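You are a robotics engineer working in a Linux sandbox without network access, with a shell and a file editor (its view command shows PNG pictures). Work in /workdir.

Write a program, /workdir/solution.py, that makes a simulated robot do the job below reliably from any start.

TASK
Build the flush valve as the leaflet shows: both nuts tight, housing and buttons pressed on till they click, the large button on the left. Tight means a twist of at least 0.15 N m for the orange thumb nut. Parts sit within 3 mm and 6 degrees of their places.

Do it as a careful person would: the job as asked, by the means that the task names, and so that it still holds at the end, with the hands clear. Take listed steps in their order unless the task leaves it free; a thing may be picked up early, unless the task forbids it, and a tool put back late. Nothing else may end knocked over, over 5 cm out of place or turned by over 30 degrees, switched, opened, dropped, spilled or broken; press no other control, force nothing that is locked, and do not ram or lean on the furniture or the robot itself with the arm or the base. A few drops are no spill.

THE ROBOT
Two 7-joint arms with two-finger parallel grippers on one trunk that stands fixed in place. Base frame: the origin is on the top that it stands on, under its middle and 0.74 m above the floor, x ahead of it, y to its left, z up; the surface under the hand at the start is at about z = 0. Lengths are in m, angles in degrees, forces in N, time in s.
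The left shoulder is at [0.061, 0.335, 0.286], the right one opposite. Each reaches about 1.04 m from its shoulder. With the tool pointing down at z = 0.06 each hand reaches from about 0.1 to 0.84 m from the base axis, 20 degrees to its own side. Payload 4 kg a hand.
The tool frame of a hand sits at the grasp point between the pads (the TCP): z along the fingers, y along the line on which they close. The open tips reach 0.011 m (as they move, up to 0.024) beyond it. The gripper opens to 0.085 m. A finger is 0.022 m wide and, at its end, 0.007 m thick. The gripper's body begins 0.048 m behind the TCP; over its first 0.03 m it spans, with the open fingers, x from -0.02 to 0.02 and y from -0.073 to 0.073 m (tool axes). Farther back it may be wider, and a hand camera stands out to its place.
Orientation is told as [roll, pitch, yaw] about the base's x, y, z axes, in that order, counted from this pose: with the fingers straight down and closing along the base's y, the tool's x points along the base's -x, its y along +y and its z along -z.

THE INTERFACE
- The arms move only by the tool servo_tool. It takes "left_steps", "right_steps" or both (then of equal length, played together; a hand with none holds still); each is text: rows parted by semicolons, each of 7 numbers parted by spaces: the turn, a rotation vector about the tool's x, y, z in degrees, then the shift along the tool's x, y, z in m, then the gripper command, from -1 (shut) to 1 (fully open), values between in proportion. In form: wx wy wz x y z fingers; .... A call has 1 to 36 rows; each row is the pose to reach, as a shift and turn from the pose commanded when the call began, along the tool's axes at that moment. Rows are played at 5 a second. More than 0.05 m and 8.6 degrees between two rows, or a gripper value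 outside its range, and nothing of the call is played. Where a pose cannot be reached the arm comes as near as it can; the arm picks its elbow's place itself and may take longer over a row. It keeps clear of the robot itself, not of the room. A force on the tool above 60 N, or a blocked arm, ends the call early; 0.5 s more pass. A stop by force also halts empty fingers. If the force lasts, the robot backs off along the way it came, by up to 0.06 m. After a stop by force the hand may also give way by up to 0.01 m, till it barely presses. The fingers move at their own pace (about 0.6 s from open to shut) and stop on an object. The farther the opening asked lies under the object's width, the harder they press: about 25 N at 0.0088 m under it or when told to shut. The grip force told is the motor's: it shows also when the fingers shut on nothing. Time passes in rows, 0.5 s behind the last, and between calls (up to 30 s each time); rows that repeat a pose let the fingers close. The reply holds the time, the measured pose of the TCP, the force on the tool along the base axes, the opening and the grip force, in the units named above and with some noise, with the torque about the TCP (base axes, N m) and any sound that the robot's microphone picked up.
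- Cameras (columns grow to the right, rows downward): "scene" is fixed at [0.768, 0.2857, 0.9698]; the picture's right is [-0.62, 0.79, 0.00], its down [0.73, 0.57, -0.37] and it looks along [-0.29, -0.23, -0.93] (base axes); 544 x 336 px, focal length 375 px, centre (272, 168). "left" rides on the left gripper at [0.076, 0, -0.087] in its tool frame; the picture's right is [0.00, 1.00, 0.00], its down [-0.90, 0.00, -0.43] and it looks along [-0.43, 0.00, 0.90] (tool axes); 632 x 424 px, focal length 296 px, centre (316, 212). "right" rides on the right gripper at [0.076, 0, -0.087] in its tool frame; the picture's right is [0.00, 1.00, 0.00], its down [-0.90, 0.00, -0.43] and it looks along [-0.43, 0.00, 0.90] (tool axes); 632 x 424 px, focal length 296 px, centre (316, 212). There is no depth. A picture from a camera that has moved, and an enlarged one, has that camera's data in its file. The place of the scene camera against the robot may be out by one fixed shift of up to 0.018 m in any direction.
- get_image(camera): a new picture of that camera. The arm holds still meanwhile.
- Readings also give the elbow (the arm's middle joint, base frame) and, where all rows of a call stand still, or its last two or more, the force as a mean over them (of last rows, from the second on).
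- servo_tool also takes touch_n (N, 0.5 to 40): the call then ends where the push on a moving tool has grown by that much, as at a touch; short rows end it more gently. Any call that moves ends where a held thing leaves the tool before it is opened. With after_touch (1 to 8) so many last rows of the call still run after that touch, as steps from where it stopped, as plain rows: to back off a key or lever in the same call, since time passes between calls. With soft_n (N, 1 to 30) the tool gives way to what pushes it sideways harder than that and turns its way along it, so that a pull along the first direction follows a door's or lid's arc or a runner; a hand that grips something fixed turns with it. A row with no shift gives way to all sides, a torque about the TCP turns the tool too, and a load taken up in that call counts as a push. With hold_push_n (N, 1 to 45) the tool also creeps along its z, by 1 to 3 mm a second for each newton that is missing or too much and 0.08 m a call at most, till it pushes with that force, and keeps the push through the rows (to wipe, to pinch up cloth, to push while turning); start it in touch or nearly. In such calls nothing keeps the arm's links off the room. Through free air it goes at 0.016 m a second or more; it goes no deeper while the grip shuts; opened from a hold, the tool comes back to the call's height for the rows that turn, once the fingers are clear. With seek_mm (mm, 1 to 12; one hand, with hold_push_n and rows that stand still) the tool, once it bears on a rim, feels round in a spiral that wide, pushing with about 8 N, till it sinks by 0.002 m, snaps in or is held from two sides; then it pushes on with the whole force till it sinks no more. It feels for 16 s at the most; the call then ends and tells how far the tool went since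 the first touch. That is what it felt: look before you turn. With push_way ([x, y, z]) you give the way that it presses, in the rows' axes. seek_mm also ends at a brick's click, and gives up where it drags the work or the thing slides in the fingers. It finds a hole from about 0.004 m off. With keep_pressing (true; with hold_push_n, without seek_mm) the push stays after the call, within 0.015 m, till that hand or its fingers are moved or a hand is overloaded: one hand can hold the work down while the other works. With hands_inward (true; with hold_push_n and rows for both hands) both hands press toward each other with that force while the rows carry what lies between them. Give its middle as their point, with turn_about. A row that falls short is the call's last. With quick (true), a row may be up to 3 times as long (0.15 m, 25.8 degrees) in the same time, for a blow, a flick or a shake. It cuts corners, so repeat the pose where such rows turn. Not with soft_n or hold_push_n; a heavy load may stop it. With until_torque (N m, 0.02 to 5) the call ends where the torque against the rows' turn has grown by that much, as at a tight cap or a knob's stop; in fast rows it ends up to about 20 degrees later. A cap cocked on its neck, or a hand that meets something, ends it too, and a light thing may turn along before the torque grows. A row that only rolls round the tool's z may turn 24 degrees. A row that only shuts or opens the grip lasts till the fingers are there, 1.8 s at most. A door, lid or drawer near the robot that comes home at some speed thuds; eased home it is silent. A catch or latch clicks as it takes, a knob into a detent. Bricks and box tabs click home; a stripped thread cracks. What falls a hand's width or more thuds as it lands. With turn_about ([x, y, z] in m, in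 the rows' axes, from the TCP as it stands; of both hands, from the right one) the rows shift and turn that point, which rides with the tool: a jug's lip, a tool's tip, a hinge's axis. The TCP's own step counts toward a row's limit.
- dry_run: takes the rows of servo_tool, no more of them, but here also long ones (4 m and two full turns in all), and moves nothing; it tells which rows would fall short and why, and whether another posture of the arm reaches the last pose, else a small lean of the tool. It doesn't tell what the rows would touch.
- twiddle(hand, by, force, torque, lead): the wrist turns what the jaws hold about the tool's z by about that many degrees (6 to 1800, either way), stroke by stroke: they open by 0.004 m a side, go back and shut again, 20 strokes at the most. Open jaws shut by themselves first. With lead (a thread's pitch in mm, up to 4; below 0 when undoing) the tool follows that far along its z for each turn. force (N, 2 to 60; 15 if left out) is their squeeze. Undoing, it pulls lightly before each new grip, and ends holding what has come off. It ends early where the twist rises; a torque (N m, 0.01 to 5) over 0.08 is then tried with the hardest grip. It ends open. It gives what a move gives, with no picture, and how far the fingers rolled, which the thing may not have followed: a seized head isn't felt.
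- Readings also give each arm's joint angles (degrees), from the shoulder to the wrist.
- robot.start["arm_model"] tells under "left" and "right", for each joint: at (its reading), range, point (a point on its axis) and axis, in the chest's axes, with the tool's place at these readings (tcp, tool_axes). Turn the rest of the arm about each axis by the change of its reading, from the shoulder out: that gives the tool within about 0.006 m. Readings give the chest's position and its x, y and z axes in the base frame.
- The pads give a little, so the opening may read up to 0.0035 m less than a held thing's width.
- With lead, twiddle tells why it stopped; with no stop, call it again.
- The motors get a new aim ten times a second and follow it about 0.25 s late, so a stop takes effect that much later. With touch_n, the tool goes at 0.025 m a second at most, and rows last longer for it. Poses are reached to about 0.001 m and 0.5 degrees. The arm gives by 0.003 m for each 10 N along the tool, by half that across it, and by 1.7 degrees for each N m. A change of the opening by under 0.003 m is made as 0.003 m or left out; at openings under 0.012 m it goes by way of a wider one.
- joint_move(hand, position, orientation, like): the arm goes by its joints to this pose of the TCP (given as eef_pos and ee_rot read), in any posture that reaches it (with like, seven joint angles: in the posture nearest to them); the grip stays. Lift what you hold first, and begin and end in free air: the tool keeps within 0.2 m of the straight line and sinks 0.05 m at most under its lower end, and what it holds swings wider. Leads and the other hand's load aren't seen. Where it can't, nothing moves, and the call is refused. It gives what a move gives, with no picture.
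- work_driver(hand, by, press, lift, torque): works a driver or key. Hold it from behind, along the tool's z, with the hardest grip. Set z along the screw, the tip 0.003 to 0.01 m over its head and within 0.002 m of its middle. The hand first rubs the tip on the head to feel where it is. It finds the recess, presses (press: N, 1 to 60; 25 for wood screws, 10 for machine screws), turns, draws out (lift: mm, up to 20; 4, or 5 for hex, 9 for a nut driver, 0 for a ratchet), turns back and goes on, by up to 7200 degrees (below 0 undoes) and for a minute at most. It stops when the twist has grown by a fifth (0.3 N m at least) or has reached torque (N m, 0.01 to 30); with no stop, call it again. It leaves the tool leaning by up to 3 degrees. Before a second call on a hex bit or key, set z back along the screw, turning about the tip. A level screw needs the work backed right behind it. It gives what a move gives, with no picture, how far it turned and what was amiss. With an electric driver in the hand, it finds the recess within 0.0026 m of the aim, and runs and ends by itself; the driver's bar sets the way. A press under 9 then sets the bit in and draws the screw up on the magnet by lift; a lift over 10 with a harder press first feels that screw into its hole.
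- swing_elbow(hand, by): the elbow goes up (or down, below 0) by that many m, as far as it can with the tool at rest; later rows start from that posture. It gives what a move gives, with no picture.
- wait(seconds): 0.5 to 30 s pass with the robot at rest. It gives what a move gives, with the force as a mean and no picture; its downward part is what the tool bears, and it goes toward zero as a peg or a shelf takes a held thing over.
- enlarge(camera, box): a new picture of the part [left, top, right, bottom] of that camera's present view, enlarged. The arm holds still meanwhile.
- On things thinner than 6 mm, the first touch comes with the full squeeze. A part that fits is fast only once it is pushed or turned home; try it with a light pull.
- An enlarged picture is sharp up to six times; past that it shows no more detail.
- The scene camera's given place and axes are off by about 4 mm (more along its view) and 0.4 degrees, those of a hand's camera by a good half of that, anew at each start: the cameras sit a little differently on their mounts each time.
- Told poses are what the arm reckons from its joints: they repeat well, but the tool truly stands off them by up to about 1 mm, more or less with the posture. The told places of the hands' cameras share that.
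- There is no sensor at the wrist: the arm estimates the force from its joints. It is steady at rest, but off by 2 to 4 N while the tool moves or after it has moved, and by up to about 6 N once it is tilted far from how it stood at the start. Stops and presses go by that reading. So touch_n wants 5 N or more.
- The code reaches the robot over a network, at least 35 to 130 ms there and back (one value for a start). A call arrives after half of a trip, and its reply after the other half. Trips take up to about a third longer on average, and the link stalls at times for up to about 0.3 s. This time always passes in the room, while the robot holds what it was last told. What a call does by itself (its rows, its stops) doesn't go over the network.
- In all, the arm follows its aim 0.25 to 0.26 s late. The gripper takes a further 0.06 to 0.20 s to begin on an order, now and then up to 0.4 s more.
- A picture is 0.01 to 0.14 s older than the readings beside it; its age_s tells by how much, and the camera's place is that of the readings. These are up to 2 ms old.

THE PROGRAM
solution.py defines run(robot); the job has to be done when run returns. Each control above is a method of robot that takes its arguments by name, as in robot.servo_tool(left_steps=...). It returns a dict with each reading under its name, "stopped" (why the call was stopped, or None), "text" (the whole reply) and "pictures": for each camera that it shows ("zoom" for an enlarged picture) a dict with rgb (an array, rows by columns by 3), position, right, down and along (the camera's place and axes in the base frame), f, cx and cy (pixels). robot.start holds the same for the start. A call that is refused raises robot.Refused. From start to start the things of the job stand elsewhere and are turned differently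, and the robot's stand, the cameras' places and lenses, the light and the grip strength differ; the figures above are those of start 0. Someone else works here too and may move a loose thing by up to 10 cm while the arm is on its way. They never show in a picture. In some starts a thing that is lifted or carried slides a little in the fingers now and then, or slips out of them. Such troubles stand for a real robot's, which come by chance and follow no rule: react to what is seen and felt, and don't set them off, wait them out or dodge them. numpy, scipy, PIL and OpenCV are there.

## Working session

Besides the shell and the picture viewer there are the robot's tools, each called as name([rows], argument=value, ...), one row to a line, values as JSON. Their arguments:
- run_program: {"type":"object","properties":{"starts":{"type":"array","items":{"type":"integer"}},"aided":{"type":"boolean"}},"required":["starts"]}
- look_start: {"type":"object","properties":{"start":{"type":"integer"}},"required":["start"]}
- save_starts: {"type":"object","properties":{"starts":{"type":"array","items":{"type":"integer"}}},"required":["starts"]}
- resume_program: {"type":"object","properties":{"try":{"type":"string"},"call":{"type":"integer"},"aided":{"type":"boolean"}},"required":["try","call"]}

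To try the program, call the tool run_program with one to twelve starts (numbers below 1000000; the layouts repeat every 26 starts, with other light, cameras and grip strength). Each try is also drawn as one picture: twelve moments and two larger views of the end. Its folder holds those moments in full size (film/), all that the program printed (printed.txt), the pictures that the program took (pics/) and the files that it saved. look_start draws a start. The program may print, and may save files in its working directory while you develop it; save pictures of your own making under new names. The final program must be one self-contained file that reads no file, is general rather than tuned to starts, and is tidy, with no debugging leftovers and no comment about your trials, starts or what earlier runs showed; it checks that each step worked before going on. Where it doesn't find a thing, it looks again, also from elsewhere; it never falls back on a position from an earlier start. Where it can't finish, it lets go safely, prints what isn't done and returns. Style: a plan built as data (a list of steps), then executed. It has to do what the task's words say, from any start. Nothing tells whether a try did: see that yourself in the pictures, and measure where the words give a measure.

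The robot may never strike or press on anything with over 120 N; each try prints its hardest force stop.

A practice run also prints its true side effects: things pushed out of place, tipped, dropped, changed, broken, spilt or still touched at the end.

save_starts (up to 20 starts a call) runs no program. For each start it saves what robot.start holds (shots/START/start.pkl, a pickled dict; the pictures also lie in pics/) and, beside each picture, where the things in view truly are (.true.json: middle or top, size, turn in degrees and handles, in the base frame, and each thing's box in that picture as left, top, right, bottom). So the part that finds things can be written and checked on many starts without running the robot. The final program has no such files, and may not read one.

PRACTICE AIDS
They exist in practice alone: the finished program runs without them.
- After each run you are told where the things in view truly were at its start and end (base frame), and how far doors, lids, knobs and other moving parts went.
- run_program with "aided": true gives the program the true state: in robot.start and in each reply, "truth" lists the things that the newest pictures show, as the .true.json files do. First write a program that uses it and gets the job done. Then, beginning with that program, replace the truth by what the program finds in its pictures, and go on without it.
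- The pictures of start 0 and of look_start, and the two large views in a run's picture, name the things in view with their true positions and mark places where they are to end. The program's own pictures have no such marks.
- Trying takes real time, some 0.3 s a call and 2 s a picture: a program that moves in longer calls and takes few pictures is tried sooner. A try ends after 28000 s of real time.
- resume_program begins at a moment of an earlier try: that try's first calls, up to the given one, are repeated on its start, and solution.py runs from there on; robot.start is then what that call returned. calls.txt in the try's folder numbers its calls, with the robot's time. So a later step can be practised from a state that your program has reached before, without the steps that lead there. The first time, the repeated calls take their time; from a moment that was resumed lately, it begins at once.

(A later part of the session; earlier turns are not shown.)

run_program(starts=[64,65,66,67,68,69,70,71,72,73,74,75], aided=true)

```text
start 64: the program ran to its end; ended at 1146 s after 514 calls; force stops 0; side effects: none; picture: runs/028_start64/film.png
truly, at the start (base frame, m): red valve seal middle [0.545, -0.18, 0.022], turned 90.0 degrees; grey overflow tube middle [0.375, -0.18, 0.085], turned 90.0 degrees; large blue float middle [0.46, -0.18, 0.025], turned 90.0 degrees; small green float middle [0.55, 0.105, 0.022], turned 90.0 degrees; yellow guide bridge middle [0.505, -0.297, 0.022], turned 180.0 degrees; black top bridge middle [0.505, 0.24, 0.03], turned 180.0 degrees; white spacer sleeve middle [0.375, -0.26, 0.04], turned 90.0 degrees; white spacer sleeve middle [0.375, -0.325, 0.04], turned 90.0 degrees; orange thumb nut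 middle [0.475, 0.1, 0.018], turned 90.0 degrees; orange thumb nut middle [0.475, 0.162, 0.018], turned 90.0 degrees; white button housing middle [0.38, 0.115, 0.024], turned 90.0 degrees; large chrome button middle [0.375, 0.193, 0.021], turned 90.0 degrees; small chrome button middle [0.375, 0.251, 0.021], turned 90.0 degrees; valve seat middle [0.46, -0.035, 0.099], turned 90.0 degrees; flush valve kit board middle [0.46, -0.035, 0.012], turned 90.0 degrees; valve leaflet middle [0.185, -0.046, 0.133], turned 85.0 degrees
truly, at the end (base frame, m): red valve seal middle [0.459, -0.036, 0.054], turned 61.0 degrees; large blue float middle [0.461, -0.034, 0.076], turned 88.0 degrees; small green float middle [0.462, -0.035, 0.118], turned 38.0 degrees; yellow guide bridge middle [0.461, -0.035, 0.102], turned 90.0 degrees; black top bridge middle [0.461, -0.036, 0.178], turned 91.0 degrees; white spacer sleeve middle [0.461, -0.091, 0.136], turned 31.0 degrees; white spacer sleeve middle [0.46, 0.021, 0.136], turned 38.0 degrees; orange thumb nut middle [0.46, 0.021, 0.182], turned -130.0 degrees; orange thumb nut middle [0.46, -0.091, 0.182], turned -83.0 degrees; white button housing middle [0.461, -0.036, 0.188], turned 91.0 degrees; large chrome button middle [0.461, -0.048, 0.206], turned 90.0 degrees; small chrome button middle [0.461, -0.019, 0.206], turned 180.0 degrees; orange towel middle [0.258, 0.419, 0.023], its own corners [[0.282, 0.464, 0.003], [0.149, 0.535, 0.011], [0.145, 0.469, 0.025], [0.395, 0.408, 0.003]], 26% lying open; teal work t-shirt middle [0.239, -0.494, 0.046], its own corners (two of the hem, then the upper outer ends) [[0.196, -0.592, 0.002], [0.214, -0.56, 0.001], [0.279, -0.59, 0.031], [0.264, -0.59, 0.004]], the middle of its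 top edge [0.261, -0.435, 0.079], 12% lying open; bathroom cleaner spray middle [0.387, -0.772, 0.25], turned -8.0 degrees; sanitiser spray middle [0.258, -0.781, 0.25], turned -5.0 degrees
Trying again: the small button is not where it was.
Trying again: the small button is not where it was.
The valve is built.

start 65: the program ran to its end; ended at 1033 s after 456 calls; force stops 0; side effects: none; picture: runs/028_start65/film.png
truly, at the start (base frame, m): red valve seal middle [0.545, -0.18, 0.022], turned 90.0 degrees; grey overflow tube middle [0.375, -0.18, 0.085], turned 90.0 degrees; large blue float middle [0.46, -0.18, 0.025], turned 90.0 degrees; small green float middle [0.55, 0.105, 0.022], turned 90.0 degrees; yellow guide bridge middle [0.505, -0.297, 0.022], turned 180.0 degrees; black top bridge middle [0.505, 0.24, 0.03], turned 180.0 degrees; white spacer sleeve middle [0.375, -0.26, 0.04], turned 90.0 degrees; white spacer sleeve middle [0.375, -0.325, 0.04], turned 90.0 degrees; orange thumb nut middle [0.475, 0.1, 0.018], turned 90.0 degrees; orange thumb nut middle [0.475, 0.162, 0.018], turned 90.0 degrees; white button housing middle [0.38, 0.115, 0.024], turned 90.0 degrees; large chrome button middle [0.375, 0.193, 0.021], turned 90.0 degrees; small chrome button middle [0.375, 0.251, 0.021], turned 90.0 degrees; valve seat middle [0.46, -0.035, 0.099], turned 90.0 degrees; flush valve kit board middle [0.46, -0.035, 0.012], turned 90.0 degrees; valve leaflet middle [0.188, -0.055, 0.133], turned 89.0 degrees
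truly, at the end (base frame, m): red valve seal middle [0.46, -0.036, 0.054], turned -121.0 degrees; grey overflow tube middle [0.461, -0.035, 0.114], turned 135.0 degrees; large blue float middle [0.461, -0.035, 0.076], turned 87.0 degrees; small green float middle [0.46, -0.035, 0.118], turned 38.0 degrees; yellow guide bridge middle [0.461, -0.035, 0.102], turned 90.0 degrees; black top bridge middle [0.46, -0.036, 0.178], turned -90.0 degrees; white spacer sleeve middle [0.46, -0.091, 0.136], turned 142.0 degrees; white spacer sleeve middle [0.46, 0.021, 0.136], turned 150.0 degrees; orange thumb nut middle [0.46, 0.021, 0.182], turned -91.0 degrees; orange thumb nut middle [0.46, -0.091, 0.182], turned -82.0 degrees; white button housing middle [0.46, -0.036, 0.188], turned 89.0 degrees; large chrome button middle [0.46, -0.048, 0.206], turned 90.0 degrees; small chrome button middle [0.46, -0.019, 0.206], turned -180.0 degrees; orange towel middle [0.258, 0.419, 0.023], its own corners [[0.282, 0.464, 0.003], [0.149, 0.535, 0.011], [0.145, 0.469, 0.025], [0.395, 0.408, 0.003]], 26% lying open; teal work t-shirt middle [0.239, -0.494, 0.046], its own corners (two of the hem, then the upper outer ends) [[0.196, -0.592, 0.002], [0.214, -0.56, 0.001], [0.279, -0.59, 0.031], [0.264, -0.59, 0.004]], the middle of its top edge [0.261, -0.435, 0.079], 12% lying open; bathroom cleaner spray middle [0.387, -0.772, 0.25], turned -8.0 degrees
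Trying again: the seal has slid too far in the fingers.
Trying again: the thumb nut is not where it was.
The valve is built.

start 66: the program ran to its end; ended at 947 s after 403 calls; force stops 0; side effects: none; picture: runs/028_start66/film.png
truly, at the start (base frame, m): red valve seal middle [0.545, -0.18, 0.022], turned 90.0 degrees; grey overflow tube middle [0.375, -0.18, 0.085], turned 90.0 degrees; large blue float middle [0.46, -0.18, 0.025], turned 90.0 degrees; small green float middle [0.55, 0.105, 0.022], turned 90.0 degrees; yellow guide bridge middle [0.505, -0.297, 0.022], turned 180.0 degrees; black top bridge middle [0.505, 0.24, 0.03], turned -180.0 degrees; white spacer sleeve middle [0.375, -0.26, 0.04], turned 90.0 degrees; white spacer sleeve middle [0.375, -0.325, 0.04], turned 90.0 degrees; orange thumb nut middle [0.475, 0.1, 0.018], turned 90.0 degrees; orange thumb nut middle [0.475, 0.162, 0.018], turned 90.0 degrees; white button housing middle [0.38, 0.115, 0.024], turned 90.0 degrees; large chrome button middle [0.375, 0.193, 0.021], turned 90.0 degrees; small chrome button middle [0.375, 0.251, 0.021], turned 90.0 degrees; valve seat middle [0.46, -0.035, 0.099], turned 90.0 degrees; flush valve kit board middle [0.46, -0.035, 0.012], turned 90.0 degrees; valve leaflet middle [0.179, 0.054, 0.133], turned 87.0 degrees
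truly, at the end (base frame, m): red valve seal middle [0.46, -0.035, 0.054], turned 30.0 degrees; grey overflow tube middle [0.46, -0.035, 0.114], turned 45.0 degrees; large blue float middle [0.46, -0.034, 0.076], turned 90.0 degrees; small green float middle [0.461, -0.035, 0.118], turned 37.0 degrees; yellow guide bridge middle [0.46, -0.034, 0.102], turned 90.0 degrees; black top bridge middle [0.461, -0.036, 0.178], turned -90.0 degrees; white spacer sleeve middle [0.461, -0.091, 0.136], turned 150.0 degrees; white spacer sleeve middle [0.46, 0.021, 0.136], turned 150.0 degrees; orange thumb nut middle [0.46, 0.021, 0.182], turned -130.0 degrees; orange thumb nut middle [0.46, -0.091, 0.182], turned -85.0 degrees; white button housing middle [0.461, -0.036, 0.188], turned 90.0 degrees; large chrome button middle [0.461, -0.048, 0.206], turned 90.0 degrees; small chrome button middle [0.461, -0.019, 0.206], turned 173.0 degrees; orange towel middle [0.258, 0.42, 0.023], its own corners [[0.282, 0.464, 0.003], [0.149, 0.535, 0.011], [0.145, 0.469, 0.025], [0.395, 0.408, 0.003]], 26% lying open; teal work t-shirt middle [0.239, -0.494, 0.046], its own corners (two of the hem, then the upper outer ends) [[0.196, -0.592, 0.002], [0.215, -0.56, 0.001], [0.279, -0.59, 0.031], [0.264, -0.59, 0.004]], the middle of its top edge [0.261, -0.435, 0.079], 12% lying open; bathroom cleaner spray middle [0.387, -0.772, 0.25], turned -8.0 degrees
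The valve is built.

start 67: the program ran to its end; ended at 1023 s after 462 calls; force stops 0; side effects: none; picture: runs/028_start67/film.png
truly, at the start (base frame, m): red valve seal middle [0.545, -0.18, 0.022], turned 90.0 degrees; grey overflow tube middle [0.375, -0.18, 0.085], turned 90.0 degrees; large blue float middle [0.46, -0.18, 0.025], turned 90.0 degrees; small green float middle [0.55, 0.105, 0.022], turned 90.0 degrees; yellow guide bridge middle [0.505, -0.297, 0.022], turned 180.0 degrees; black top bridge middle [0.505, 0.24, 0.03], turned 180.0 degrees; white spacer sleeve middle [0.375, -0.26, 0.04], turned 90.0 degrees; white spacer sleeve middle [0.375, -0.325, 0.04], turned 90.0 degrees; orange thumb nut middle [0.475, 0.1, 0.018], turned 90.0 degrees; orange thumb nut middle [0.475, 0.162, 0.018], turned 90.0 degrees; white button housing middle [0.38, 0.115, 0.024], turned 90.0 degrees; large chrome button middle [0.375, 0.193, 0.021], turned 90.0 degrees; small chrome button middle [0.375, 0.251, 0.021], turned 90.0 degrees; valve seat middle [0.46, -0.035, 0.099], turned 90.0 degrees; flush valve kit board middle [0.46, -0.035, 0.012], turned 90.0 degrees; valve leaflet middle [0.197, 0.003, 0.133], turned 87.0 degrees
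truly, at the end (base frame, m): red valve seal middle [0.459, -0.035, 0.054], turned 60.0 degrees; grey overflow tube middle [0.46, -0.034, 0.114], turned 40.0 degrees; large blue float middle [0.46, -0.034, 0.076], turned 90.0 degrees; small green float middle [0.46, -0.035, 0.118], turned 83.0 degrees; yellow guide bridge middle [0.46, -0.036, 0.102], turned 90.0 degrees; black top bridge middle [0.46, -0.035, 0.178], turned -89.0 degrees; white spacer sleeve middle [0.46, -0.091, 0.136], turned 38.0 degrees; white spacer sleeve middle [0.46, 0.021, 0.136], turned -24.0 degrees; orange thumb nut middle [0.46, 0.021, 0.182], turned -130.0 degrees; orange thumb nut middle [0.461, -0.091, 0.182], turned -86.0 degrees; white button housing middle [0.46, -0.035, 0.188], turned 91.0 degrees; large chrome button middle [0.46, -0.047, 0.206], turned 90.0 degrees; small chrome button middle [0.46, -0.018, 0.206], turned 172.0 degrees; orange towel middle [0.258, 0.419, 0.023], its own corners [[0.282, 0.464, 0.003], [0.149, 0.535, 0.011], [0.145, 0.469, 0.025], [0.395, 0.408, 0.003]], 26% lying open; teal work t-shirt middle [0.239, -0.494, 0.046], its own corners (two of the hem, then the upper outer ends) [[0.196, -0.592, 0.002], [0.214, -0.56, 0.001], [0.279, -0.59, 0.031], [0.264, -0.59, 0.004]], the middle of its top edge [0.261, -0.435, 0.079], 12% lying open; bathroom cleaner spray middle [0.387, -0.772, 0.25], turned -8.0 degrees
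Trying again: the part slipped out of the fingers.
Trying again: the small float is not where it was.
Trying again: the left arm did not get where it was sent: it fell short.
The valve is built.

start 68: the program ran to its end; ended at 1000 s after 432 calls; force stops 0; side effects: none; picture: runs/028_start68/film.png
truly, at the start (base frame, m): red valve seal middle [0.545, -0.08, 0.022], turned 90.0 degrees; grey overflow tube middle [0.375, -0.08, 0.085], turned 90.0 degrees; large blue float middle [0.46, -0.08, 0.025], turned 90.0 degrees; small green float middle [0.55, 0.205, 0.022], turned 90.0 degrees; yellow guide bridge middle [0.505, -0.197, 0.022], turned 180.0 degrees; black top bridge middle [0.505, 0.34, 0.03], turned 180.0 degrees; white spacer sleeve middle [0.375, -0.16, 0.04], turned 90.0 degrees; white spacer sleeve middle [0.375, -0.225, 0.04], turned 90.0 degrees; orange thumb nut middle [0.475, 0.2, 0.018], turned 90.0 degrees; orange thumb nut middle [0.475, 0.262, 0.018], turned 90.0 degrees; white button housing middle [0.38, 0.215, 0.024], turned 90.0 degrees; large chrome button middle [0.375, 0.293, 0.021], turned 90.0 degrees; small chrome button middle [0.375, 0.351, 0.021], turned 90.0 degrees; valve seat middle [0.46, 0.065, 0.099], turned 90.0 degrees; flush valve kit board middle [0.46, 0.065, 0.012], turned 90.0 degrees; valve leaflet middle [0.18, 0.009, 0.133], turned 85.0 degrees
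truly, at the end (base frame, m): red valve seal middle [0.459, 0.065, 0.054], turned 151.0 degrees; grey overflow tube middle [0.46, 0.065, 0.114], turned 50.0 degrees; large blue float middle [0.46, 0.065, 0.076], turned 90.0 degrees; small green float middle [0.46, 0.064, 0.118], turned 38.0 degrees; yellow guide bridge middle [0.461, 0.064, 0.102], turned 90.0 degrees; black top bridge middle [0.461, 0.065, 0.178], turned -90.0 degrees; white spacer sleeve middle [0.46, 0.01, 0.136], turned 150.0 degrees; white spacer sleeve middle [0.461, 0.121, 0.136], turned 142.0 degrees; orange thumb nut middle [0.46, 0.121, 0.182], turned -131.0 degrees; orange thumb nut middle [0.46, 0.009, 0.182], turned -81.0 degrees; white button housing middle [0.461, 0.065, 0.188], turned 90.0 degrees; large chrome button middle [0.461, 0.053, 0.206], turned 90.0 degrees; small chrome button middle [0.461, 0.082, 0.206], turned -160.0 degrees; bathroom cleaner spray middle [0.387, -0.672, 0.25], turned -8.0 degrees; sanitiser spray middle [0.258, -0.681, 0.25], turned -5.0 degrees; teal work t-shirt middle [0.239, -0.394, 0.046], its own corners (two of the hem, then the upper outer ends) [[0.196, -0.492, 0.002], [0.214, -0.46, 0.001], [0.279, -0.49, 0.031], [0.264, -0.49, 0.004]], the middle of its top edge [0.261, -0.335, 0.079], 12% lying open
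Trying again: the seal has slid too far in the fingers.
The valve is built.

start 69: the program ran to its end; ended at 931 s after 401 calls; force stops 0; side effects: none; picture: runs/028_start69/film.png
truly, at the start (base frame, m): red valve seal middle [0.545, -0.18, 0.022], turned 90.0 degrees; grey overflow tube middle [0.375, -0.18, 0.085], turned 90.0 degrees; large blue float middle [0.46, -0.18, 0.025], turned 90.0 degrees; small green float middle [0.55, 0.105, 0.022], turned 90.0 degrees; yellow guide bridge middle [0.505, -0.297, 0.022], turned 180.0 degrees; black top bridge middle [0.505, 0.24, 0.03], turned -180.0 degrees; white spacer sleeve middle [0.375, -0.26, 0.04], turned 90.0 degrees; white spacer sleeve middle [0.375, -0.325, 0.04], turned 90.0 degrees; orange thumb nut middle [0.475, 0.1, 0.018], turned 90.0 degrees; orange thumb nut middle [0.475, 0.162, 0.018], turned 90.0 degrees; white button housing middle [0.38, 0.115, 0.024], turned 90.0 degrees; large chrome button middle [0.375, 0.193, 0.021], turned 90.0 degrees; small chrome button middle [0.375, 0.251, 0.021], turned 90.0 degrees; valve seat middle [0.46, -0.035, 0.099], turned 90.0 degrees; flush valve kit board middle [0.46, -0.035, 0.012], turned 90.0 degrees; valve leaflet middle [0.179, -0.006, 0.133], turned 96.0 degrees
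truly, at the end (base frame, m): red valve seal middle [0.459, -0.035, 0.054], turned 29.0 degrees; grey overflow tube middle [0.461, -0.034, 0.114], turned 135.0 degrees; large blue float middle [0.461, -0.034, 0.076], turned 89.0 degrees; small green float middle [0.461, -0.035, 0.118], turned 38.0 degrees; yellow guide bridge middle [0.46, -0.035, 0.102], turned 91.0 degrees; black top bridge middle [0.46, -0.035, 0.178], turned -90.0 degrees; white spacer sleeve middle [0.46, -0.09, 0.136], turned 30.0 degrees; orange thumb nut middle [0.46, 0.021, 0.182], turned -131.0 degrees; orange thumb nut middle [0.46, -0.091, 0.182], turned -86.0 degrees; white button housing middle [0.46, -0.035, 0.188], turned 90.0 degrees; large chrome button middle [0.46, -0.047, 0.206], turned 90.0 degrees; small chrome button middle [0.46, -0.018, 0.206], turned 0.0 degrees; orange towel middle [0.258, 0.42, 0.023], its own corners [[0.282, 0.464, 0.003], [0.149, 0.535, 0.011], [0.145, 0.469, 0.025], [0.395, 0.408, 0.003]], 26% lying open; teal work t-shirt middle [0.239, -0.494, 0.046], its own corners (two of the hem, then the upper outer ends) [[0.196, -0.592, 0.002], [0.215, -0.56, 0.001], [0.279, -0.59, 0.031], [0.264, -0.59, 0.004]], the middle of its top edge [0.261, -0.435, 0.079], 12% lying open; bathroom cleaner spray middle [0.387, -0.772, 0.25], turned -8.0 degrees; sanitiser spray middle [0.258, -0.781, 0.25], turned -5.0 degrees
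The valve is built.

start 70: the program ran to its end; ended at 969 s after 433 calls; force stops 0; side effects: none; picture: runs/028_start70/film.png
truly, at the start (base frame, m): red valve seal middle [0.545, -0.18, 0.022], turned 90.0 degrees; grey overflow tube middle [0.375, -0.18, 0.085], turned 90.0 degrees; large blue float middle [0.46, -0.18, 0.025], turned 90.0 degrees; small green float middle [0.55, 0.105, 0.022], turned 90.0 degrees; yellow guide bridge middle [0.505, -0.297, 0.022], turned 180.0 degrees; black top bridge middle [0.505, 0.24, 0.03], turned -180.0 degrees; white spacer sleeve middle [0.375, -0.26, 0.04], turned 90.0 degrees; white spacer sleeve middle [0.375, -0.325, 0.04], turned 90.0 degrees; orange thumb nut middle [0.475, 0.1, 0.018], turned 90.0 degrees; orange thumb nut middle [0.475, 0.162, 0.018], turned 90.0 degrees; white button housing middle [0.38, 0.115, 0.024], turned 90.0 degrees; large chrome button middle [0.375, 0.193, 0.021], turned 90.0 degrees; small chrome button middle [0.375, 0.251, 0.021], turned 90.0 degrees; valve seat middle [0.46, -0.035, 0.099], turned 90.0 degrees; flush valve kit board middle [0.46, -0.035, 0.012], turned 90.0 degrees; valve leaflet middle [0.159, -0.004, 0.133], turned 91.0 degrees
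truly, at the end (base frame, m): red valve seal middle [0.46, -0.035, 0.054], turned 17.0 degrees; grey overflow tube middle [0.46, -0.035, 0.114], turned 45.0 degrees; large blue float middle [0.46, -0.034, 0.076], turned 89.0 degrees; small green float middle [0.46, -0.035, 0.118], turned 38.0 degrees; yellow guide bridge middle [0.46, -0.035, 0.102], turned -90.0 degrees; black top bridge middle [0.46, -0.035, 0.178], turned -90.0 degrees; white spacer sleeve middle [0.459, -0.091, 0.136], turned 30.0 degrees; white spacer sleeve middle [0.459, 0.021, 0.136], turned 149.0 degrees; orange thumb nut middle [0.46, 0.021, 0.182], turned -132.0 degrees; orange thumb nut middle [0.46, -0.091, 0.182], turned -86.0 degrees; white button housing middle [0.46, -0.035, 0.188], turned 90.0 degrees; large chrome button middle [0.46, -0.048, 0.206], turned 78.0 degrees; small chrome button middle [0.46, -0.019, 0.206], turned -180.0 degrees; orange towel middle [0.258, 0.42, 0.023], its own corners [[0.282, 0.464, 0.003], [0.149, 0.535, 0.011], [0.145, 0.469, 0.025], [0.395, 0.408, 0.003]], 26% lying open; teal work t-shirt middle [0.239, -0.494, 0.046], its own corners (two of the hem, then the upper outer ends) [[0.196, -0.592, 0.002], [0.215, -0.56, 0.001], [0.279, -0.59, 0.031], [0.264, -0.59, 0.004]], the middle of its top edge [0.261, -0.435, 0.079], 12% lying open; bathroom cleaner spray middle [0.387, -0.772, 0.25], turned -8.0 degrees
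Trying again: the seal has slid too far in the fingers.
The valve is built.

start 71: the program ran to its end; ended at 914 s after 400 calls; force stops 0; side effects: none; picture: runs/028_start71/film.png
truly, at the start (base frame, m): red valve seal middle [0.545, -0.08, 0.022], turned 90.0 degrees; grey overflow tube middle [0.375, -0.08, 0.085], turned 90.0 degrees; large blue float middle [0.46, -0.08, 0.025], turned 90.0 degrees; small green float middle [0.55, 0.205, 0.022], turned 90.0 degrees; yellow guide bridge middle [0.505, -0.197, 0.022], turned 180.0 degrees; black top bridge middle [0.505, 0.34, 0.03], turned 180.0 degrees; white spacer sleeve middle [0.375, -0.16, 0.04], turned 90.0 degrees; white spacer sleeve middle [0.375, -0.225, 0.04], turned 90.0 degrees; orange thumb nut middle [0.475, 0.2, 0.018], turned 90.0 degrees; orange thumb nut middle [0.475, 0.262, 0.018], turned 90.0 degrees; white button housing middle [0.38, 0.215, 0.024], turned 90.0 degrees; large chrome button middle [0.375, 0.293, 0.021], turned 90.0 degrees; small chrome button middle [0.375, 0.351, 0.021], turned 90.0 degrees; valve seat middle [0.46, 0.065, 0.099], turned 90.0 degrees; flush valve kit board middle [0.46, 0.065, 0.012], turned 90.0 degrees; valve leaflet middle [0.172, -0.007, 0.133], turned 93.0 degrees
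truly, at the end (base frame, m): red valve seal middle [0.459, 0.064, 0.054], turned 30.0 degrees; grey overflow tube middle [0.46, 0.064, 0.114], turned 45.0 degrees; large blue float middle [0.46, 0.064, 0.076], turned 87.0 degrees; small green float middle [0.46, 0.064, 0.118], turned 142.0 degrees; yellow guide bridge middle [0.46, 0.065, 0.102], turned -90.0 degrees; black top bridge middle [0.461, 0.064, 0.178], turned 90.0 degrees; white spacer sleeve middle [0.46, 0.008, 0.136], turned 150.0 degrees; white spacer sleeve middle [0.46, 0.121, 0.136], turned 143.0 degrees; orange thumb nut middle [0.46, 0.121, 0.182], turned -130.0 degrees; orange thumb nut middle [0.46, 0.009, 0.182], turned -86.0 degrees; white button housing middle [0.461, 0.064, 0.188], turned 90.0 degrees; large chrome button middle [0.461, 0.052, 0.206], turned 90.0 degrees; small chrome button middle [0.461, 0.081, 0.206], turned -180.0 degrees; bathroom cleaner spray middle [0.387, -0.672, 0.25], turned -8.0 degrees; sanitiser spray middle [0.258, -0.681, 0.25], turned -5.0 degrees; teal work t-shirt middle [0.239, -0.394, 0.046], its own corners (two of the hem, then the upper outer ends) [[0.196, -0.492, 0.002], [0.214, -0.46, 0.001], [0.279, -0.49, 0.031], [0.264, -0.49, 0.004]], the middle of its top edge [0.261, -0.335, 0.079], 12% lying open
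The valve is built.

start 72: the program ran to its end; ended at 969 s after 417 calls; force stops 0; side effects: none; picture: runs/028_start72/film.png
truly, at the start (base frame, m): red valve seal middle [0.545, -0.18, 0.022], turned 90.0 degrees; grey overflow tube middle [0.375, -0.18, 0.085], turned 90.0 degrees; large blue float middle [0.46, -0.18, 0.025], turned 90.0 degrees; small green float middle [0.55, 0.105, 0.022], turned 90.0 degrees; yellow guide bridge middle [0.505, -0.297, 0.022], turned 180.0 degrees; black top bridge middle [0.505, 0.24, 0.03], turned 180.0 degrees; white spacer sleeve middle [0.375, -0.26, 0.04], turned 90.0 degrees; white spacer sleeve middle [0.375, -0.325, 0.04], turned 90.0 degrees; orange thumb nut middle [0.475, 0.1, 0.018], turned 90.0 degrees; orange thumb nut middle [0.475, 0.162, 0.018], turned 90.0 degrees; white button housing middle [0.38, 0.115, 0.024], turned 90.0 degrees; large chrome button middle [0.375, 0.193, 0.021], turned 90.0 degrees; small chrome button middle [0.375, 0.251, 0.021], turned 90.0 degrees; valve seat middle [0.46, -0.035, 0.099], turned 90.0 degrees; flush valve kit board middle [0.46, -0.035, 0.012], turned 90.0 degrees; valve leaflet middle [0.2, -0.026, 0.133], turned 92.0 degrees
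truly, at the end (base frame, m): red valve seal middle [0.46, -0.036, 0.054], turned 30.0 degrees; grey overflow tube middle [0.461, -0.036, 0.114], turned 135.0 degrees; large blue float middle [0.46, -0.036, 0.076], turned 90.0 degrees; small green float middle [0.461, -0.036, 0.118], turned 29.0 degrees; yellow guide bridge middle [0.461, -0.035, 0.102], turned 90.0 degrees; black top bridge middle [0.461, -0.035, 0.178], turned 90.0 degrees; white spacer sleeve middle [0.46, -0.091, 0.136], turned 30.0 degrees; white spacer sleeve middle [0.461, 0.021, 0.136], turned 142.0 degrees; orange thumb nut middle [0.46, 0.021, 0.182], turned -130.0 degrees; orange thumb nut middle [0.461, -0.091, 0.182], turned -82.0 degrees; white button housing middle [0.461, -0.035, 0.188], turned 90.0 degrees; large chrome button middle [0.461, -0.048, 0.206], turned 90.0 degrees; small chrome button middle [0.461, -0.019, 0.206], turned 155.0 degrees; orange towel middle [0.258, 0.419, 0.023], its own corners [[0.282, 0.464, 0.003], [0.149, 0.535, 0.011], [0.145, 0.469, 0.025], [0.395, 0.408, 0.003]], 26% lying open; teal work t-shirt middle [0.239, -0.494, 0.046], its own corners (two of the hem, then the upper outer ends) [[0.196, -0.592, 0.002], [0.214, -0.56, 0.001], [0.279, -0.59, 0.031], [0.264, -0.59, 0.004]], the middle of its top edge [0.261, -0.435, 0.079], 12% lying open; bathroom cleaner spray middle [0.387, -0.772, 0.25], turned -8.0 degrees
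Trying again: the left arm did not get where it was sent: it fell short.
The valve is built.

start 73: the program ran to its end; ended at 914 s after 401 calls; force stops 0; side effects: none; picture: runs/028_start73/film.png
truly, at the start (base frame, m): red valve seal middle [0.545, -0.18, 0.022], turned 90.0 degrees; grey overflow tube middle [0.375, -0.18, 0.085], turned 90.0 degrees; large blue float middle [0.46, -0.18, 0.025], turned 90.0 degrees; small green float middle [0.55, 0.105, 0.022], turned 90.0 degrees; yellow guide bridge middle [0.505, -0.297, 0.022], turned 180.0 degrees; black top bridge middle [0.505, 0.24, 0.03], turned 180.0 degrees; white spacer sleeve middle [0.375, -0.26, 0.04], turned 90.0 degrees; white spacer sleeve middle [0.375, -0.325, 0.04], turned 90.0 degrees; orange thumb nut middle [0.475, 0.1, 0.018], turned 90.0 degrees; orange thumb nut middle [0.475, 0.162, 0.018], turned 90.0 degrees; white button housing middle [0.38, 0.115, 0.024], turned 90.0 degrees; large chrome button middle [0.375, 0.193, 0.021], turned 90.0 degrees; small chrome button middle [0.375, 0.251, 0.021], turned 90.0 degrees; valve seat middle [0.46, -0.035, 0.099], turned 90.0 degrees; flush valve kit board middle [0.46, -0.035, 0.012], turned 90.0 degrees; valve leaflet middle [0.18, 0.001, 0.133], turned 92.0 degrees
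truly, at the end (base frame, m): red valve seal middle [0.459, -0.035, 0.054], turned 61.0 degrees; grey overflow tube middle [0.461, -0.034, 0.114], turned 135.0 degrees; large blue float middle [0.461, -0.034, 0.076], turned 90.0 degrees; small green float middle [0.46, -0.035, 0.118], turned 143.0 degrees; yellow guide bridge middle [0.46, -0.035, 0.102], turned 90.0 degrees; black top bridge middle [0.46, -0.035, 0.178], turned 90.0 degrees; white spacer sleeve middle [0.46, -0.091, 0.136], turned 150.0 degrees; white spacer sleeve middle [0.46, 0.021, 0.136], turned 30.0 degrees; orange thumb nut middle [0.46, 0.021, 0.182], turned -131.0 degrees; orange thumb nut middle [0.46, -0.091, 0.182], turned -86.0 degrees; white button housing middle [0.46, -0.035, 0.188], turned 90.0 degrees; large chrome button middle [0.46, -0.048, 0.206], turned 90.0 degrees; small chrome button middle [0.46, -0.019, 0.206], turned 180.0 degrees; orange towel middle [0.258, 0.419, 0.023], its own corners [[0.282, 0.464, 0.003], [0.149, 0.535, 0.011], [0.145, 0.469, 0.025], [0.395, 0.408, 0.003]], 26% lying open; teal work t-shirt middle [0.239, -0.494, 0.046], its own corners (two of the hem, then the upper outer ends) [[0.196, -0.592, 0.002], [0.214, -0.56, 0.001], [0.279, -0.59, 0.031], [0.264, -0.59, 0.004]], the middle of its top edge [0.261, -0.435, 0.079], 12% lying open; bathroom cleaner spray middle [0.387, -0.772, 0.25], turned -8.0 degrees
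The valve is built.

start 74: the program ran to its end; ended at 1012 s after 422 calls; force stops 0; side effects: none; picture: runs/028_start74/film.png
truly, at the start (base frame, m): red valve seal middle [0.545, -0.13, 0.022], turned 90.0 degrees; grey overflow tube middle [0.375, -0.13, 0.085], turned 90.0 degrees; large blue float middle [0.46, -0.13, 0.025], turned 90.0 degrees; small green float middle [0.55, 0.155, 0.022], turned 90.0 degrees; yellow guide bridge middle [0.505, -0.247, 0.022], turned 180.0 degrees; black top bridge middle [0.505, 0.29, 0.03], turned -180.0 degrees; white spacer sleeve middle [0.375, -0.21, 0.04], turned 90.0 degrees; white spacer sleeve middle [0.375, -0.275, 0.04], turned 90.0 degrees; orange thumb nut middle [0.475, 0.15, 0.018], turned 90.0 degrees; orange thumb nut middle [0.475, 0.212, 0.018], turned 90.0 degrees; white button housing middle [0.38, 0.165, 0.024], turned 90.0 degrees; large chrome button middle [0.375, 0.243, 0.021], turned 90.0 degrees; small chrome button middle [0.375, 0.301, 0.021], turned 90.0 degrees; valve seat middle [0.46, 0.015, 0.099], turned 90.0 degrees; flush valve kit board middle [0.46, 0.015, 0.012], turned 90.0 degrees; valve leaflet middle [0.177, -0.037, 0.133], turned 92.0 degrees
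truly, at the end (base frame, m): grey overflow tube middle [0.46, 0.016, 0.114], turned 44.0 degrees; large blue float middle [0.461, 0.015, 0.076], turned 89.0 degrees; small green float middle [0.461, 0.016, 0.118], turned 142.0 degrees; yellow guide bridge middle [0.46, 0.015, 0.102], turned 90.0 degrees; black top bridge middle [0.461, 0.015, 0.178], turned -90.0 degrees; white spacer sleeve middle [0.46, -0.04, 0.136], turned 150.0 degrees; white spacer sleeve middle [0.461, 0.072, 0.136], turned 150.0 degrees; orange thumb nut middle [0.46, 0.071, 0.182], turned -131.0 degrees; orange thumb nut middle [0.46, -0.041, 0.182], turned -84.0 degrees; white button housing middle [0.461, 0.015, 0.188], turned 90.0 degrees; large chrome button middle [0.461, 0.003, 0.206], turned 90.0 degrees; small chrome button middle [0.461, 0.032, 0.206], turned 180.0 degrees; bathroom cleaner spray middle [0.387, -0.722, 0.25], turned -8.0 degrees; teal work t-shirt middle [0.239, -0.444, 0.046], its own corners (two of the hem, then the upper outer ends) [[0.196, -0.542, 0.002], [0.215, -0.51, 0.001], [0.279, -0.54, 0.031], [0.264, -0.54, 0.004]], the middle of its top edge [0.261, -0.385, 0.079], 12% lying open; orange towel middle [0.258, 0.47, 0.023], its own corners [[0.282, 0.514, 0.003], [0.149, 0.585, 0.011], [0.145, 0.519, 0.025], [0.395, 0.458, 0.003]], 26% lying open; sanitiser spray middle [0.258, -0.731, 0.25], turned -5.0 degrees
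Trying again: the button housing is not where it was.
The valve is built.

start 75: the program ran to its end; ended at 1007 s after 436 calls; force stops 0; side effects: none; picture: runs/028_start75/film.png
truly, at the start (base frame, m): red valve seal middle [0.545, -0.08, 0.022], turned 90.0 degrees; grey overflow tube middle [0.375, -0.08, 0.085], turned 90.0 degrees; large blue float middle [0.46, -0.08, 0.025], turned 90.0 degrees; small green float middle [0.55, 0.205, 0.022], turned 90.0 degrees; yellow guide bridge middle [0.505, -0.197, 0.022], turned 180.0 degrees; black top bridge middle [0.505, 0.34, 0.03], turned 180.0 degrees; white spacer sleeve middle [0.375, -0.16, 0.04], turned 90.0 degrees; white spacer sleeve middle [0.375, -0.225, 0.04], turned 90.0 degrees; orange thumb nut middle [0.475, 0.2, 0.018], turned 90.0 degrees; orange thumb nut middle [0.475, 0.262, 0.018], turned 90.0 degrees; white button housing middle [0.38, 0.215, 0.024], turned 90.0 degrees; large chrome button middle [0.375, 0.293, 0.021], turned 90.0 degrees; small chrome button middle [0.375, 0.351, 0.021], turned 90.0 degrees; valve seat middle [0.46, 0.065, 0.099], turned 90.0 degrees; flush valve kit board middle [0.46, 0.065, 0.012], turned 90.0 degrees; valve leaflet middle [0.18, 0.003, 0.133], turned 91.0 degrees
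truly, at the end (base frame, m): red valve seal middle [0.459, 0.065, 0.054], turned 30.0 degrees; grey overflow tube middle [0.461, 0.065, 0.114], turned 135.0 degrees; large blue float middle [0.461, 0.065, 0.076], turned 83.0 degrees; small green float middle [0.461, 0.065, 0.118], turned 143.0 degrees; yellow guide bridge middle [0.46, 0.065, 0.102], turned -90.0 degrees; black top bridge middle [0.46, 0.066, 0.178], turned 90.0 degrees; white spacer sleeve middle [0.46, 0.009, 0.136], turned 150.0 degrees; white spacer sleeve middle [0.46, 0.121, 0.136], turned 138.0 degrees; orange thumb nut middle [0.46, 0.121, 0.182], turned 160.0 degrees; orange thumb nut middle [0.46, 0.009, 0.182], turned -75.0 degrees; white button housing middle [0.46, 0.066, 0.188], turned 90.0 degrees; large chrome button middle [0.46, 0.053, 0.206], turned 90.0 degrees; small chrome button middle [0.46, 0.082, 0.206], turned -180.0 degrees; bathroom cleaner spray middle [0.387, -0.672, 0.25], turned -8.0 degrees; sanitiser spray middle [0.258, -0.681, 0.25], turned -5.0 degrees; teal work t-shirt middle [0.239, -0.394, 0.046], its own corners (two of the hem, then the upper outer ends) [[0.196, -0.492, 0.002], [0.214, -0.46, 0.001], [0.279, -0.49, 0.031], [0.264, -0.49, 0.004]], the middle of its top edge [0.261, -0.335, 0.079], 12% lying open
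Trying again: the part slipped out of the fingers.
The valve is built.
```

```bash
cd /workdir; for s in 65 68 70; do echo == $s; grep -m1 -B6 -A14 "slid too far" runs/028_start$s/log.txt | cut -c1-170; done; for s in 67 72; do echo == $s; grep -m1 -B5 -A5 "fell short" runs/028_start$s/log.txt | cut -c1-170; done
```

```text
== 65
95 #39      servo_tool 10 [ 539.2 -199.5   44.9] F [1.  0.4 0.5]   
95 #40     see seal True 0.90 at [ 544.3 -180.9   18. ] tilt 0.0 err [-0.7 -0.9 -0.5] truetilt 0
97 #41   grip seal yaw 165 [ -0.3 -19.1 -27.3]
99 #43   load seal moved [-0.   1.   1.8] 0.2 true [-0.7 -0.1  0.6] 3 w 11.5
103 #46     seat True 0.86 [459.2 -36.   10. ] 89.95
106 #49   load seal moved [-0.1  0.7  1.9] 0.3 true [ 0.5 -0.4  0.6] 2 w 11.5
106 #49   ! line_up Setback('the seal has slid too far in the fingers')
106 #49   ! fit Setback('the seal has slid too far in the fingers')
119 #54      servo_tool 6 [567.9 -86.4  37.2] F [0.9 0.3 1.3] the force on the tool changed   
120 #55      servo_tool 6 [567.7 -86.5  37.2] F [0.4 0.2 0.9] the force on the tool changed   
121 #56      servo_tool 6 [567.7 -86.5  37.2] F [0.7 0.  0.7] the force on the tool changed   
125 #59 LAID at [567.9 -86.3 265.3]
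131 #63     see seal True 0.96 at [548.7 -87.2  10.5] tilt 0.5 err [-0.3 -1.3  0. ] truetilt 0
131 #63     see seal True 0.96 at [548.7 -87.2  10.5] tilt 0.9 err [-0.3 -1.3 -0. ] truetilt 0
131 #63   examine seal at [548.7 -87.2  10.5] tilt 0.5 err [-0.3 -1.3  0. ] truetilt 0
131 #63   chose [ 548.7 -106.8   37.1] yaw 180 tilt 0 lean 0 crowd 0.0
135 #65     see seal True 0.96 at [548.7 -87.6  10. ] tilt 0.0 err [-0.3 -1.6 -0.5] truetilt 0
138 #68     see seal True 0.94 at [548.6 -87.1  10. ] tilt 0.0 err [-0.4 -1.1 -0.5] truetilt 0
140 #70      servo_tool 10 [ 548.4 -106.4   36.1] F [0.3 0.  0.2]   
140 #71     see seal True 0.91 at [548.7 -87.2  10. ] tilt 0.0 err [-0.3 -1.2 -0.5] truetilt 0
142 #72   grip seal yaw -180 [ -0.4 -19.3 -27.7]
== 68
100 #39      servo_tool 10 [539.2 -99.6  44.5] F [1.1 0.  2.4]   
100 #40     see seal True 0.86 at [545. -80.  18.] tilt 0.0 err [-0.  -0.  -0.5] truetilt 0
101 #41   grip seal yaw 165 [ -0.5 -20.1 -27.4]
102 #43   load seal moved [0.1 0.2 2.7] 0.2 true [1.2 0.3 1. ] 2 w 11.5
106 #46     seat True 0.90 [458.   66.3  10. ] 90.00
109 #49   load seal moved [-0.   0.9  2.4] 0.1 true [0.6 0.3 0.2] 2 w 11.5
109 #49   ! line_up Setback('the seal has slid too far in the fingers')
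109 #49   ! fit Setback('the seal has slid too far in the fingers')
120 #54      servo_tool 6 [566.8  15.9  37.4] F [0.2 0.6 1.9] the force on the tool changed   
122 #55      servo_tool 6 [566.5  15.8  37.4] F [-0.3  0.3  1.8] the force on the tool changed   
123 #56      servo_tool 6 [566.6  15.8  37.4] F [-0.1  0.4  1.8] the force on the tool changed   
128 #59 LAID at [566.5  15.1 264.7]
134 #63     see seal True 0.96 at [547.2  16.    9.6] tilt 1.0 err [ 0.3  0.  -0.9] truetilt 0
134 #63     see seal True 0.93 at [547.1  16.1   9.2] tilt 1.8 err [ 0.2  0.1 -1.3] truetilt 0
134 #63   examine seal at [547.2  16.    9.6] tilt 1.0 err [ 0.3  0.  -0.9] truetilt 0
134 #63   chose [547.3  -3.5  37.1] yaw 180 tilt 0 lean 0 crowd 0.0
137 #65     see seal True 0.96 at [547.5  16.   10. ] tilt 0.0 err [ 0.5 -0.  -0.5] truetilt 0
141 #68     see seal True 0.95 at [547.1  15.8  10. ] tilt 0.0 err [ 0.1 -0.2 -0.5] truetilt 0
144 #70      servo_tool 10 [546.9  -3.9  36.5] F [ 0.1 -0.1  0.3]   
144 #71     see seal True 0.94 at [547.3  16.3  10. ] tilt 0.0 err [ 0.3  0.3 -0.5] truetilt 0
145 #72   grip seal yaw 180 [ -0.3 -19.9 -26.8]
== 70
95 #39      servo_tool 10 [ 539.5 -198.6   45.7] F [0.4 1.8 2.5]   
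95 #40     see seal True 0.86 at [ 545.2 -179.3   18. ] tilt 0.0 err [ 0.2  0.7 -0.5] truetilt 0
96 #41   grip seal yaw 165 [ -0.3 -20.2 -27.6]
97 #43   load seal moved [ 0.1 -0.1  2.5] 0.1 true [0.2 0.3 0.5] 2 w 11.7
101 #46     seat True 0.83 [459.7 -33.8  10. ] 90.12
104 #49   load seal moved [0.2 0.4 2.1] 0.2 true [-0.1  0.2  0.6] 2 w 11.7
104 #49   ! line_up Setback('the seal has slid too far in the fingers')
104 #49   ! fit Setback('the seal has slid too far in the fingers')
112 #54      servo_tool 6 [350.2 -34.7  37.4] F [-1.8  0.2  3.7] the force on the tool changed   
113 #55      servo_tool 6 [350.6 -34.1  37.6] F [-0.8  0.7  3.2] the force on the tool changed   
114 #56      servo_tool 6 [350.6 -34.2  37.6] F [-1.1  1.2  2.8] the force on the tool changed   
118 #59 LAID at [349.8 -33.7 265. ]
123 #63     see seal True 0.93 at [368.9 -34.3  10. ] tilt 0.5 err [-0.1  0.8 -0.5] truetilt 0
123 #63     see seal True 0.93 at [368.9 -34.3   9.8] tilt 1.0 err [-0.1  0.8 -0.7] truetilt 0
123 #63   examine seal at [368.9 -34.3  10. ] tilt 0.5 err [-0.1  0.8 -0.5] truetilt 0
123 #63   chose [355.1 -48.   37.1] yaw 135 tilt 0 lean 0 crowd 0.0
128 #65     see seal True 0.95 at [368.7 -33.9  10. ] tilt 0.0 err [-0.3  1.1 -0.5] truetilt 0
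130 #68     see seal True 0.91 at [369.5 -34.1  10. ] tilt 0.0 err [ 0.5  0.9 -0.5] truetilt 0
132 #70      servo_tool 10 [355.6 -48.6  37.2] F [-0.8  0.1  1.9]   
132 #71     see seal True 0.88 at [369.4 -34.2  10. ] tilt 0.0 err [ 0.4  0.8 -0.5] truetilt 0
134 #72   grip seal yaw 135 [  0.5 -20.  -27.3]
== 67
921 #377   lined yaw -89 [460.  -34.8] off [0.3 0.8]
922 #378      servo_tool 7 [460.1 -34.3 218.4] F [-0.5  1.9 -2.2]   
922 #378   lower button housing to 171.0 got 171.1
923 #379      servo_tool 16 [460.4 -34.6 211.8] F [-1.  -0.7  7.7]   
924 #380      servo_tool 22 [459.9 -34.6 210.9] F [-3.5  4.  18.5]  {'heard': 'snap'} 
927 #382   ! fit ShortFall('the left arm did not get where it was sent: it fell short')
935 #388     see button housing True 0.80 at [460.3 -35.2 174. ] tilt 0.4 err [ 0.2 -0.2 -0. ] truetilt 0
935 #388     see button housing True 0.81 at [460.3 -35.2 174. ] tilt 0.5 err [ 0.2 -0.2 -0. ] truetilt 0
935 #388     see button housing True 0.81 at [460.3 -35.2 174. ] tilt 0.5 err [ 0.2 -0.2 -0. ] truetilt 0
935 #388   examine button housing at [460.3 -35.2 174. ] tilt 0.4 err [ 0.2 -0.2 -0. ] truetilt 0
935 #388   inspect button housing [-0.3 -0.2 -0.  -0.4 -0.   0.1]
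== 72
859 #332   lined yaw -89 [461.1 -34.3] off [-0.  -0.6]
860 #333      servo_tool 7 [461.3 -33.3 212.9] F [ 0.2 -3.  -2.5]   
860 #333   lower button housing to 171.0 got 171.0
861 #334      servo_tool 16 [461.3 -33.9 206.5] F [-1.  -0.2  8.5]   
862 #335      servo_tool 22 [460.8 -33.6 205.7] F [-3.8  1.4 18.8]  {'heard': 'snap'} 
865 #337   ! fit ShortFall('the left arm did not get where it was sent: it fell short')
872 #343     see button housing True 0.75 at [461.4 -34.9 173.5] tilt 0.3 err [ 0.5  0.  -0.5] truetilt 0
872 #343     see button housing True 0.75 at [461.4 -34.9 173.5] tilt 0.4 err [ 0.5  0.  -0.5] truetilt 0
872 #343     see button housing True 0.75 at [461.4 -34.9 173.5] tilt 0.3 err [ 0.5  0.  -0.5] truetilt 0
872 #343   examine button housing at [461.4 -34.9 173.5] tilt 0.3 err [ 0.5  0.  -0.5] truetilt 0
872 #343   inspect button housing [-0.6 -0.3 -0.5  0.2 -0.2  0.1]
```

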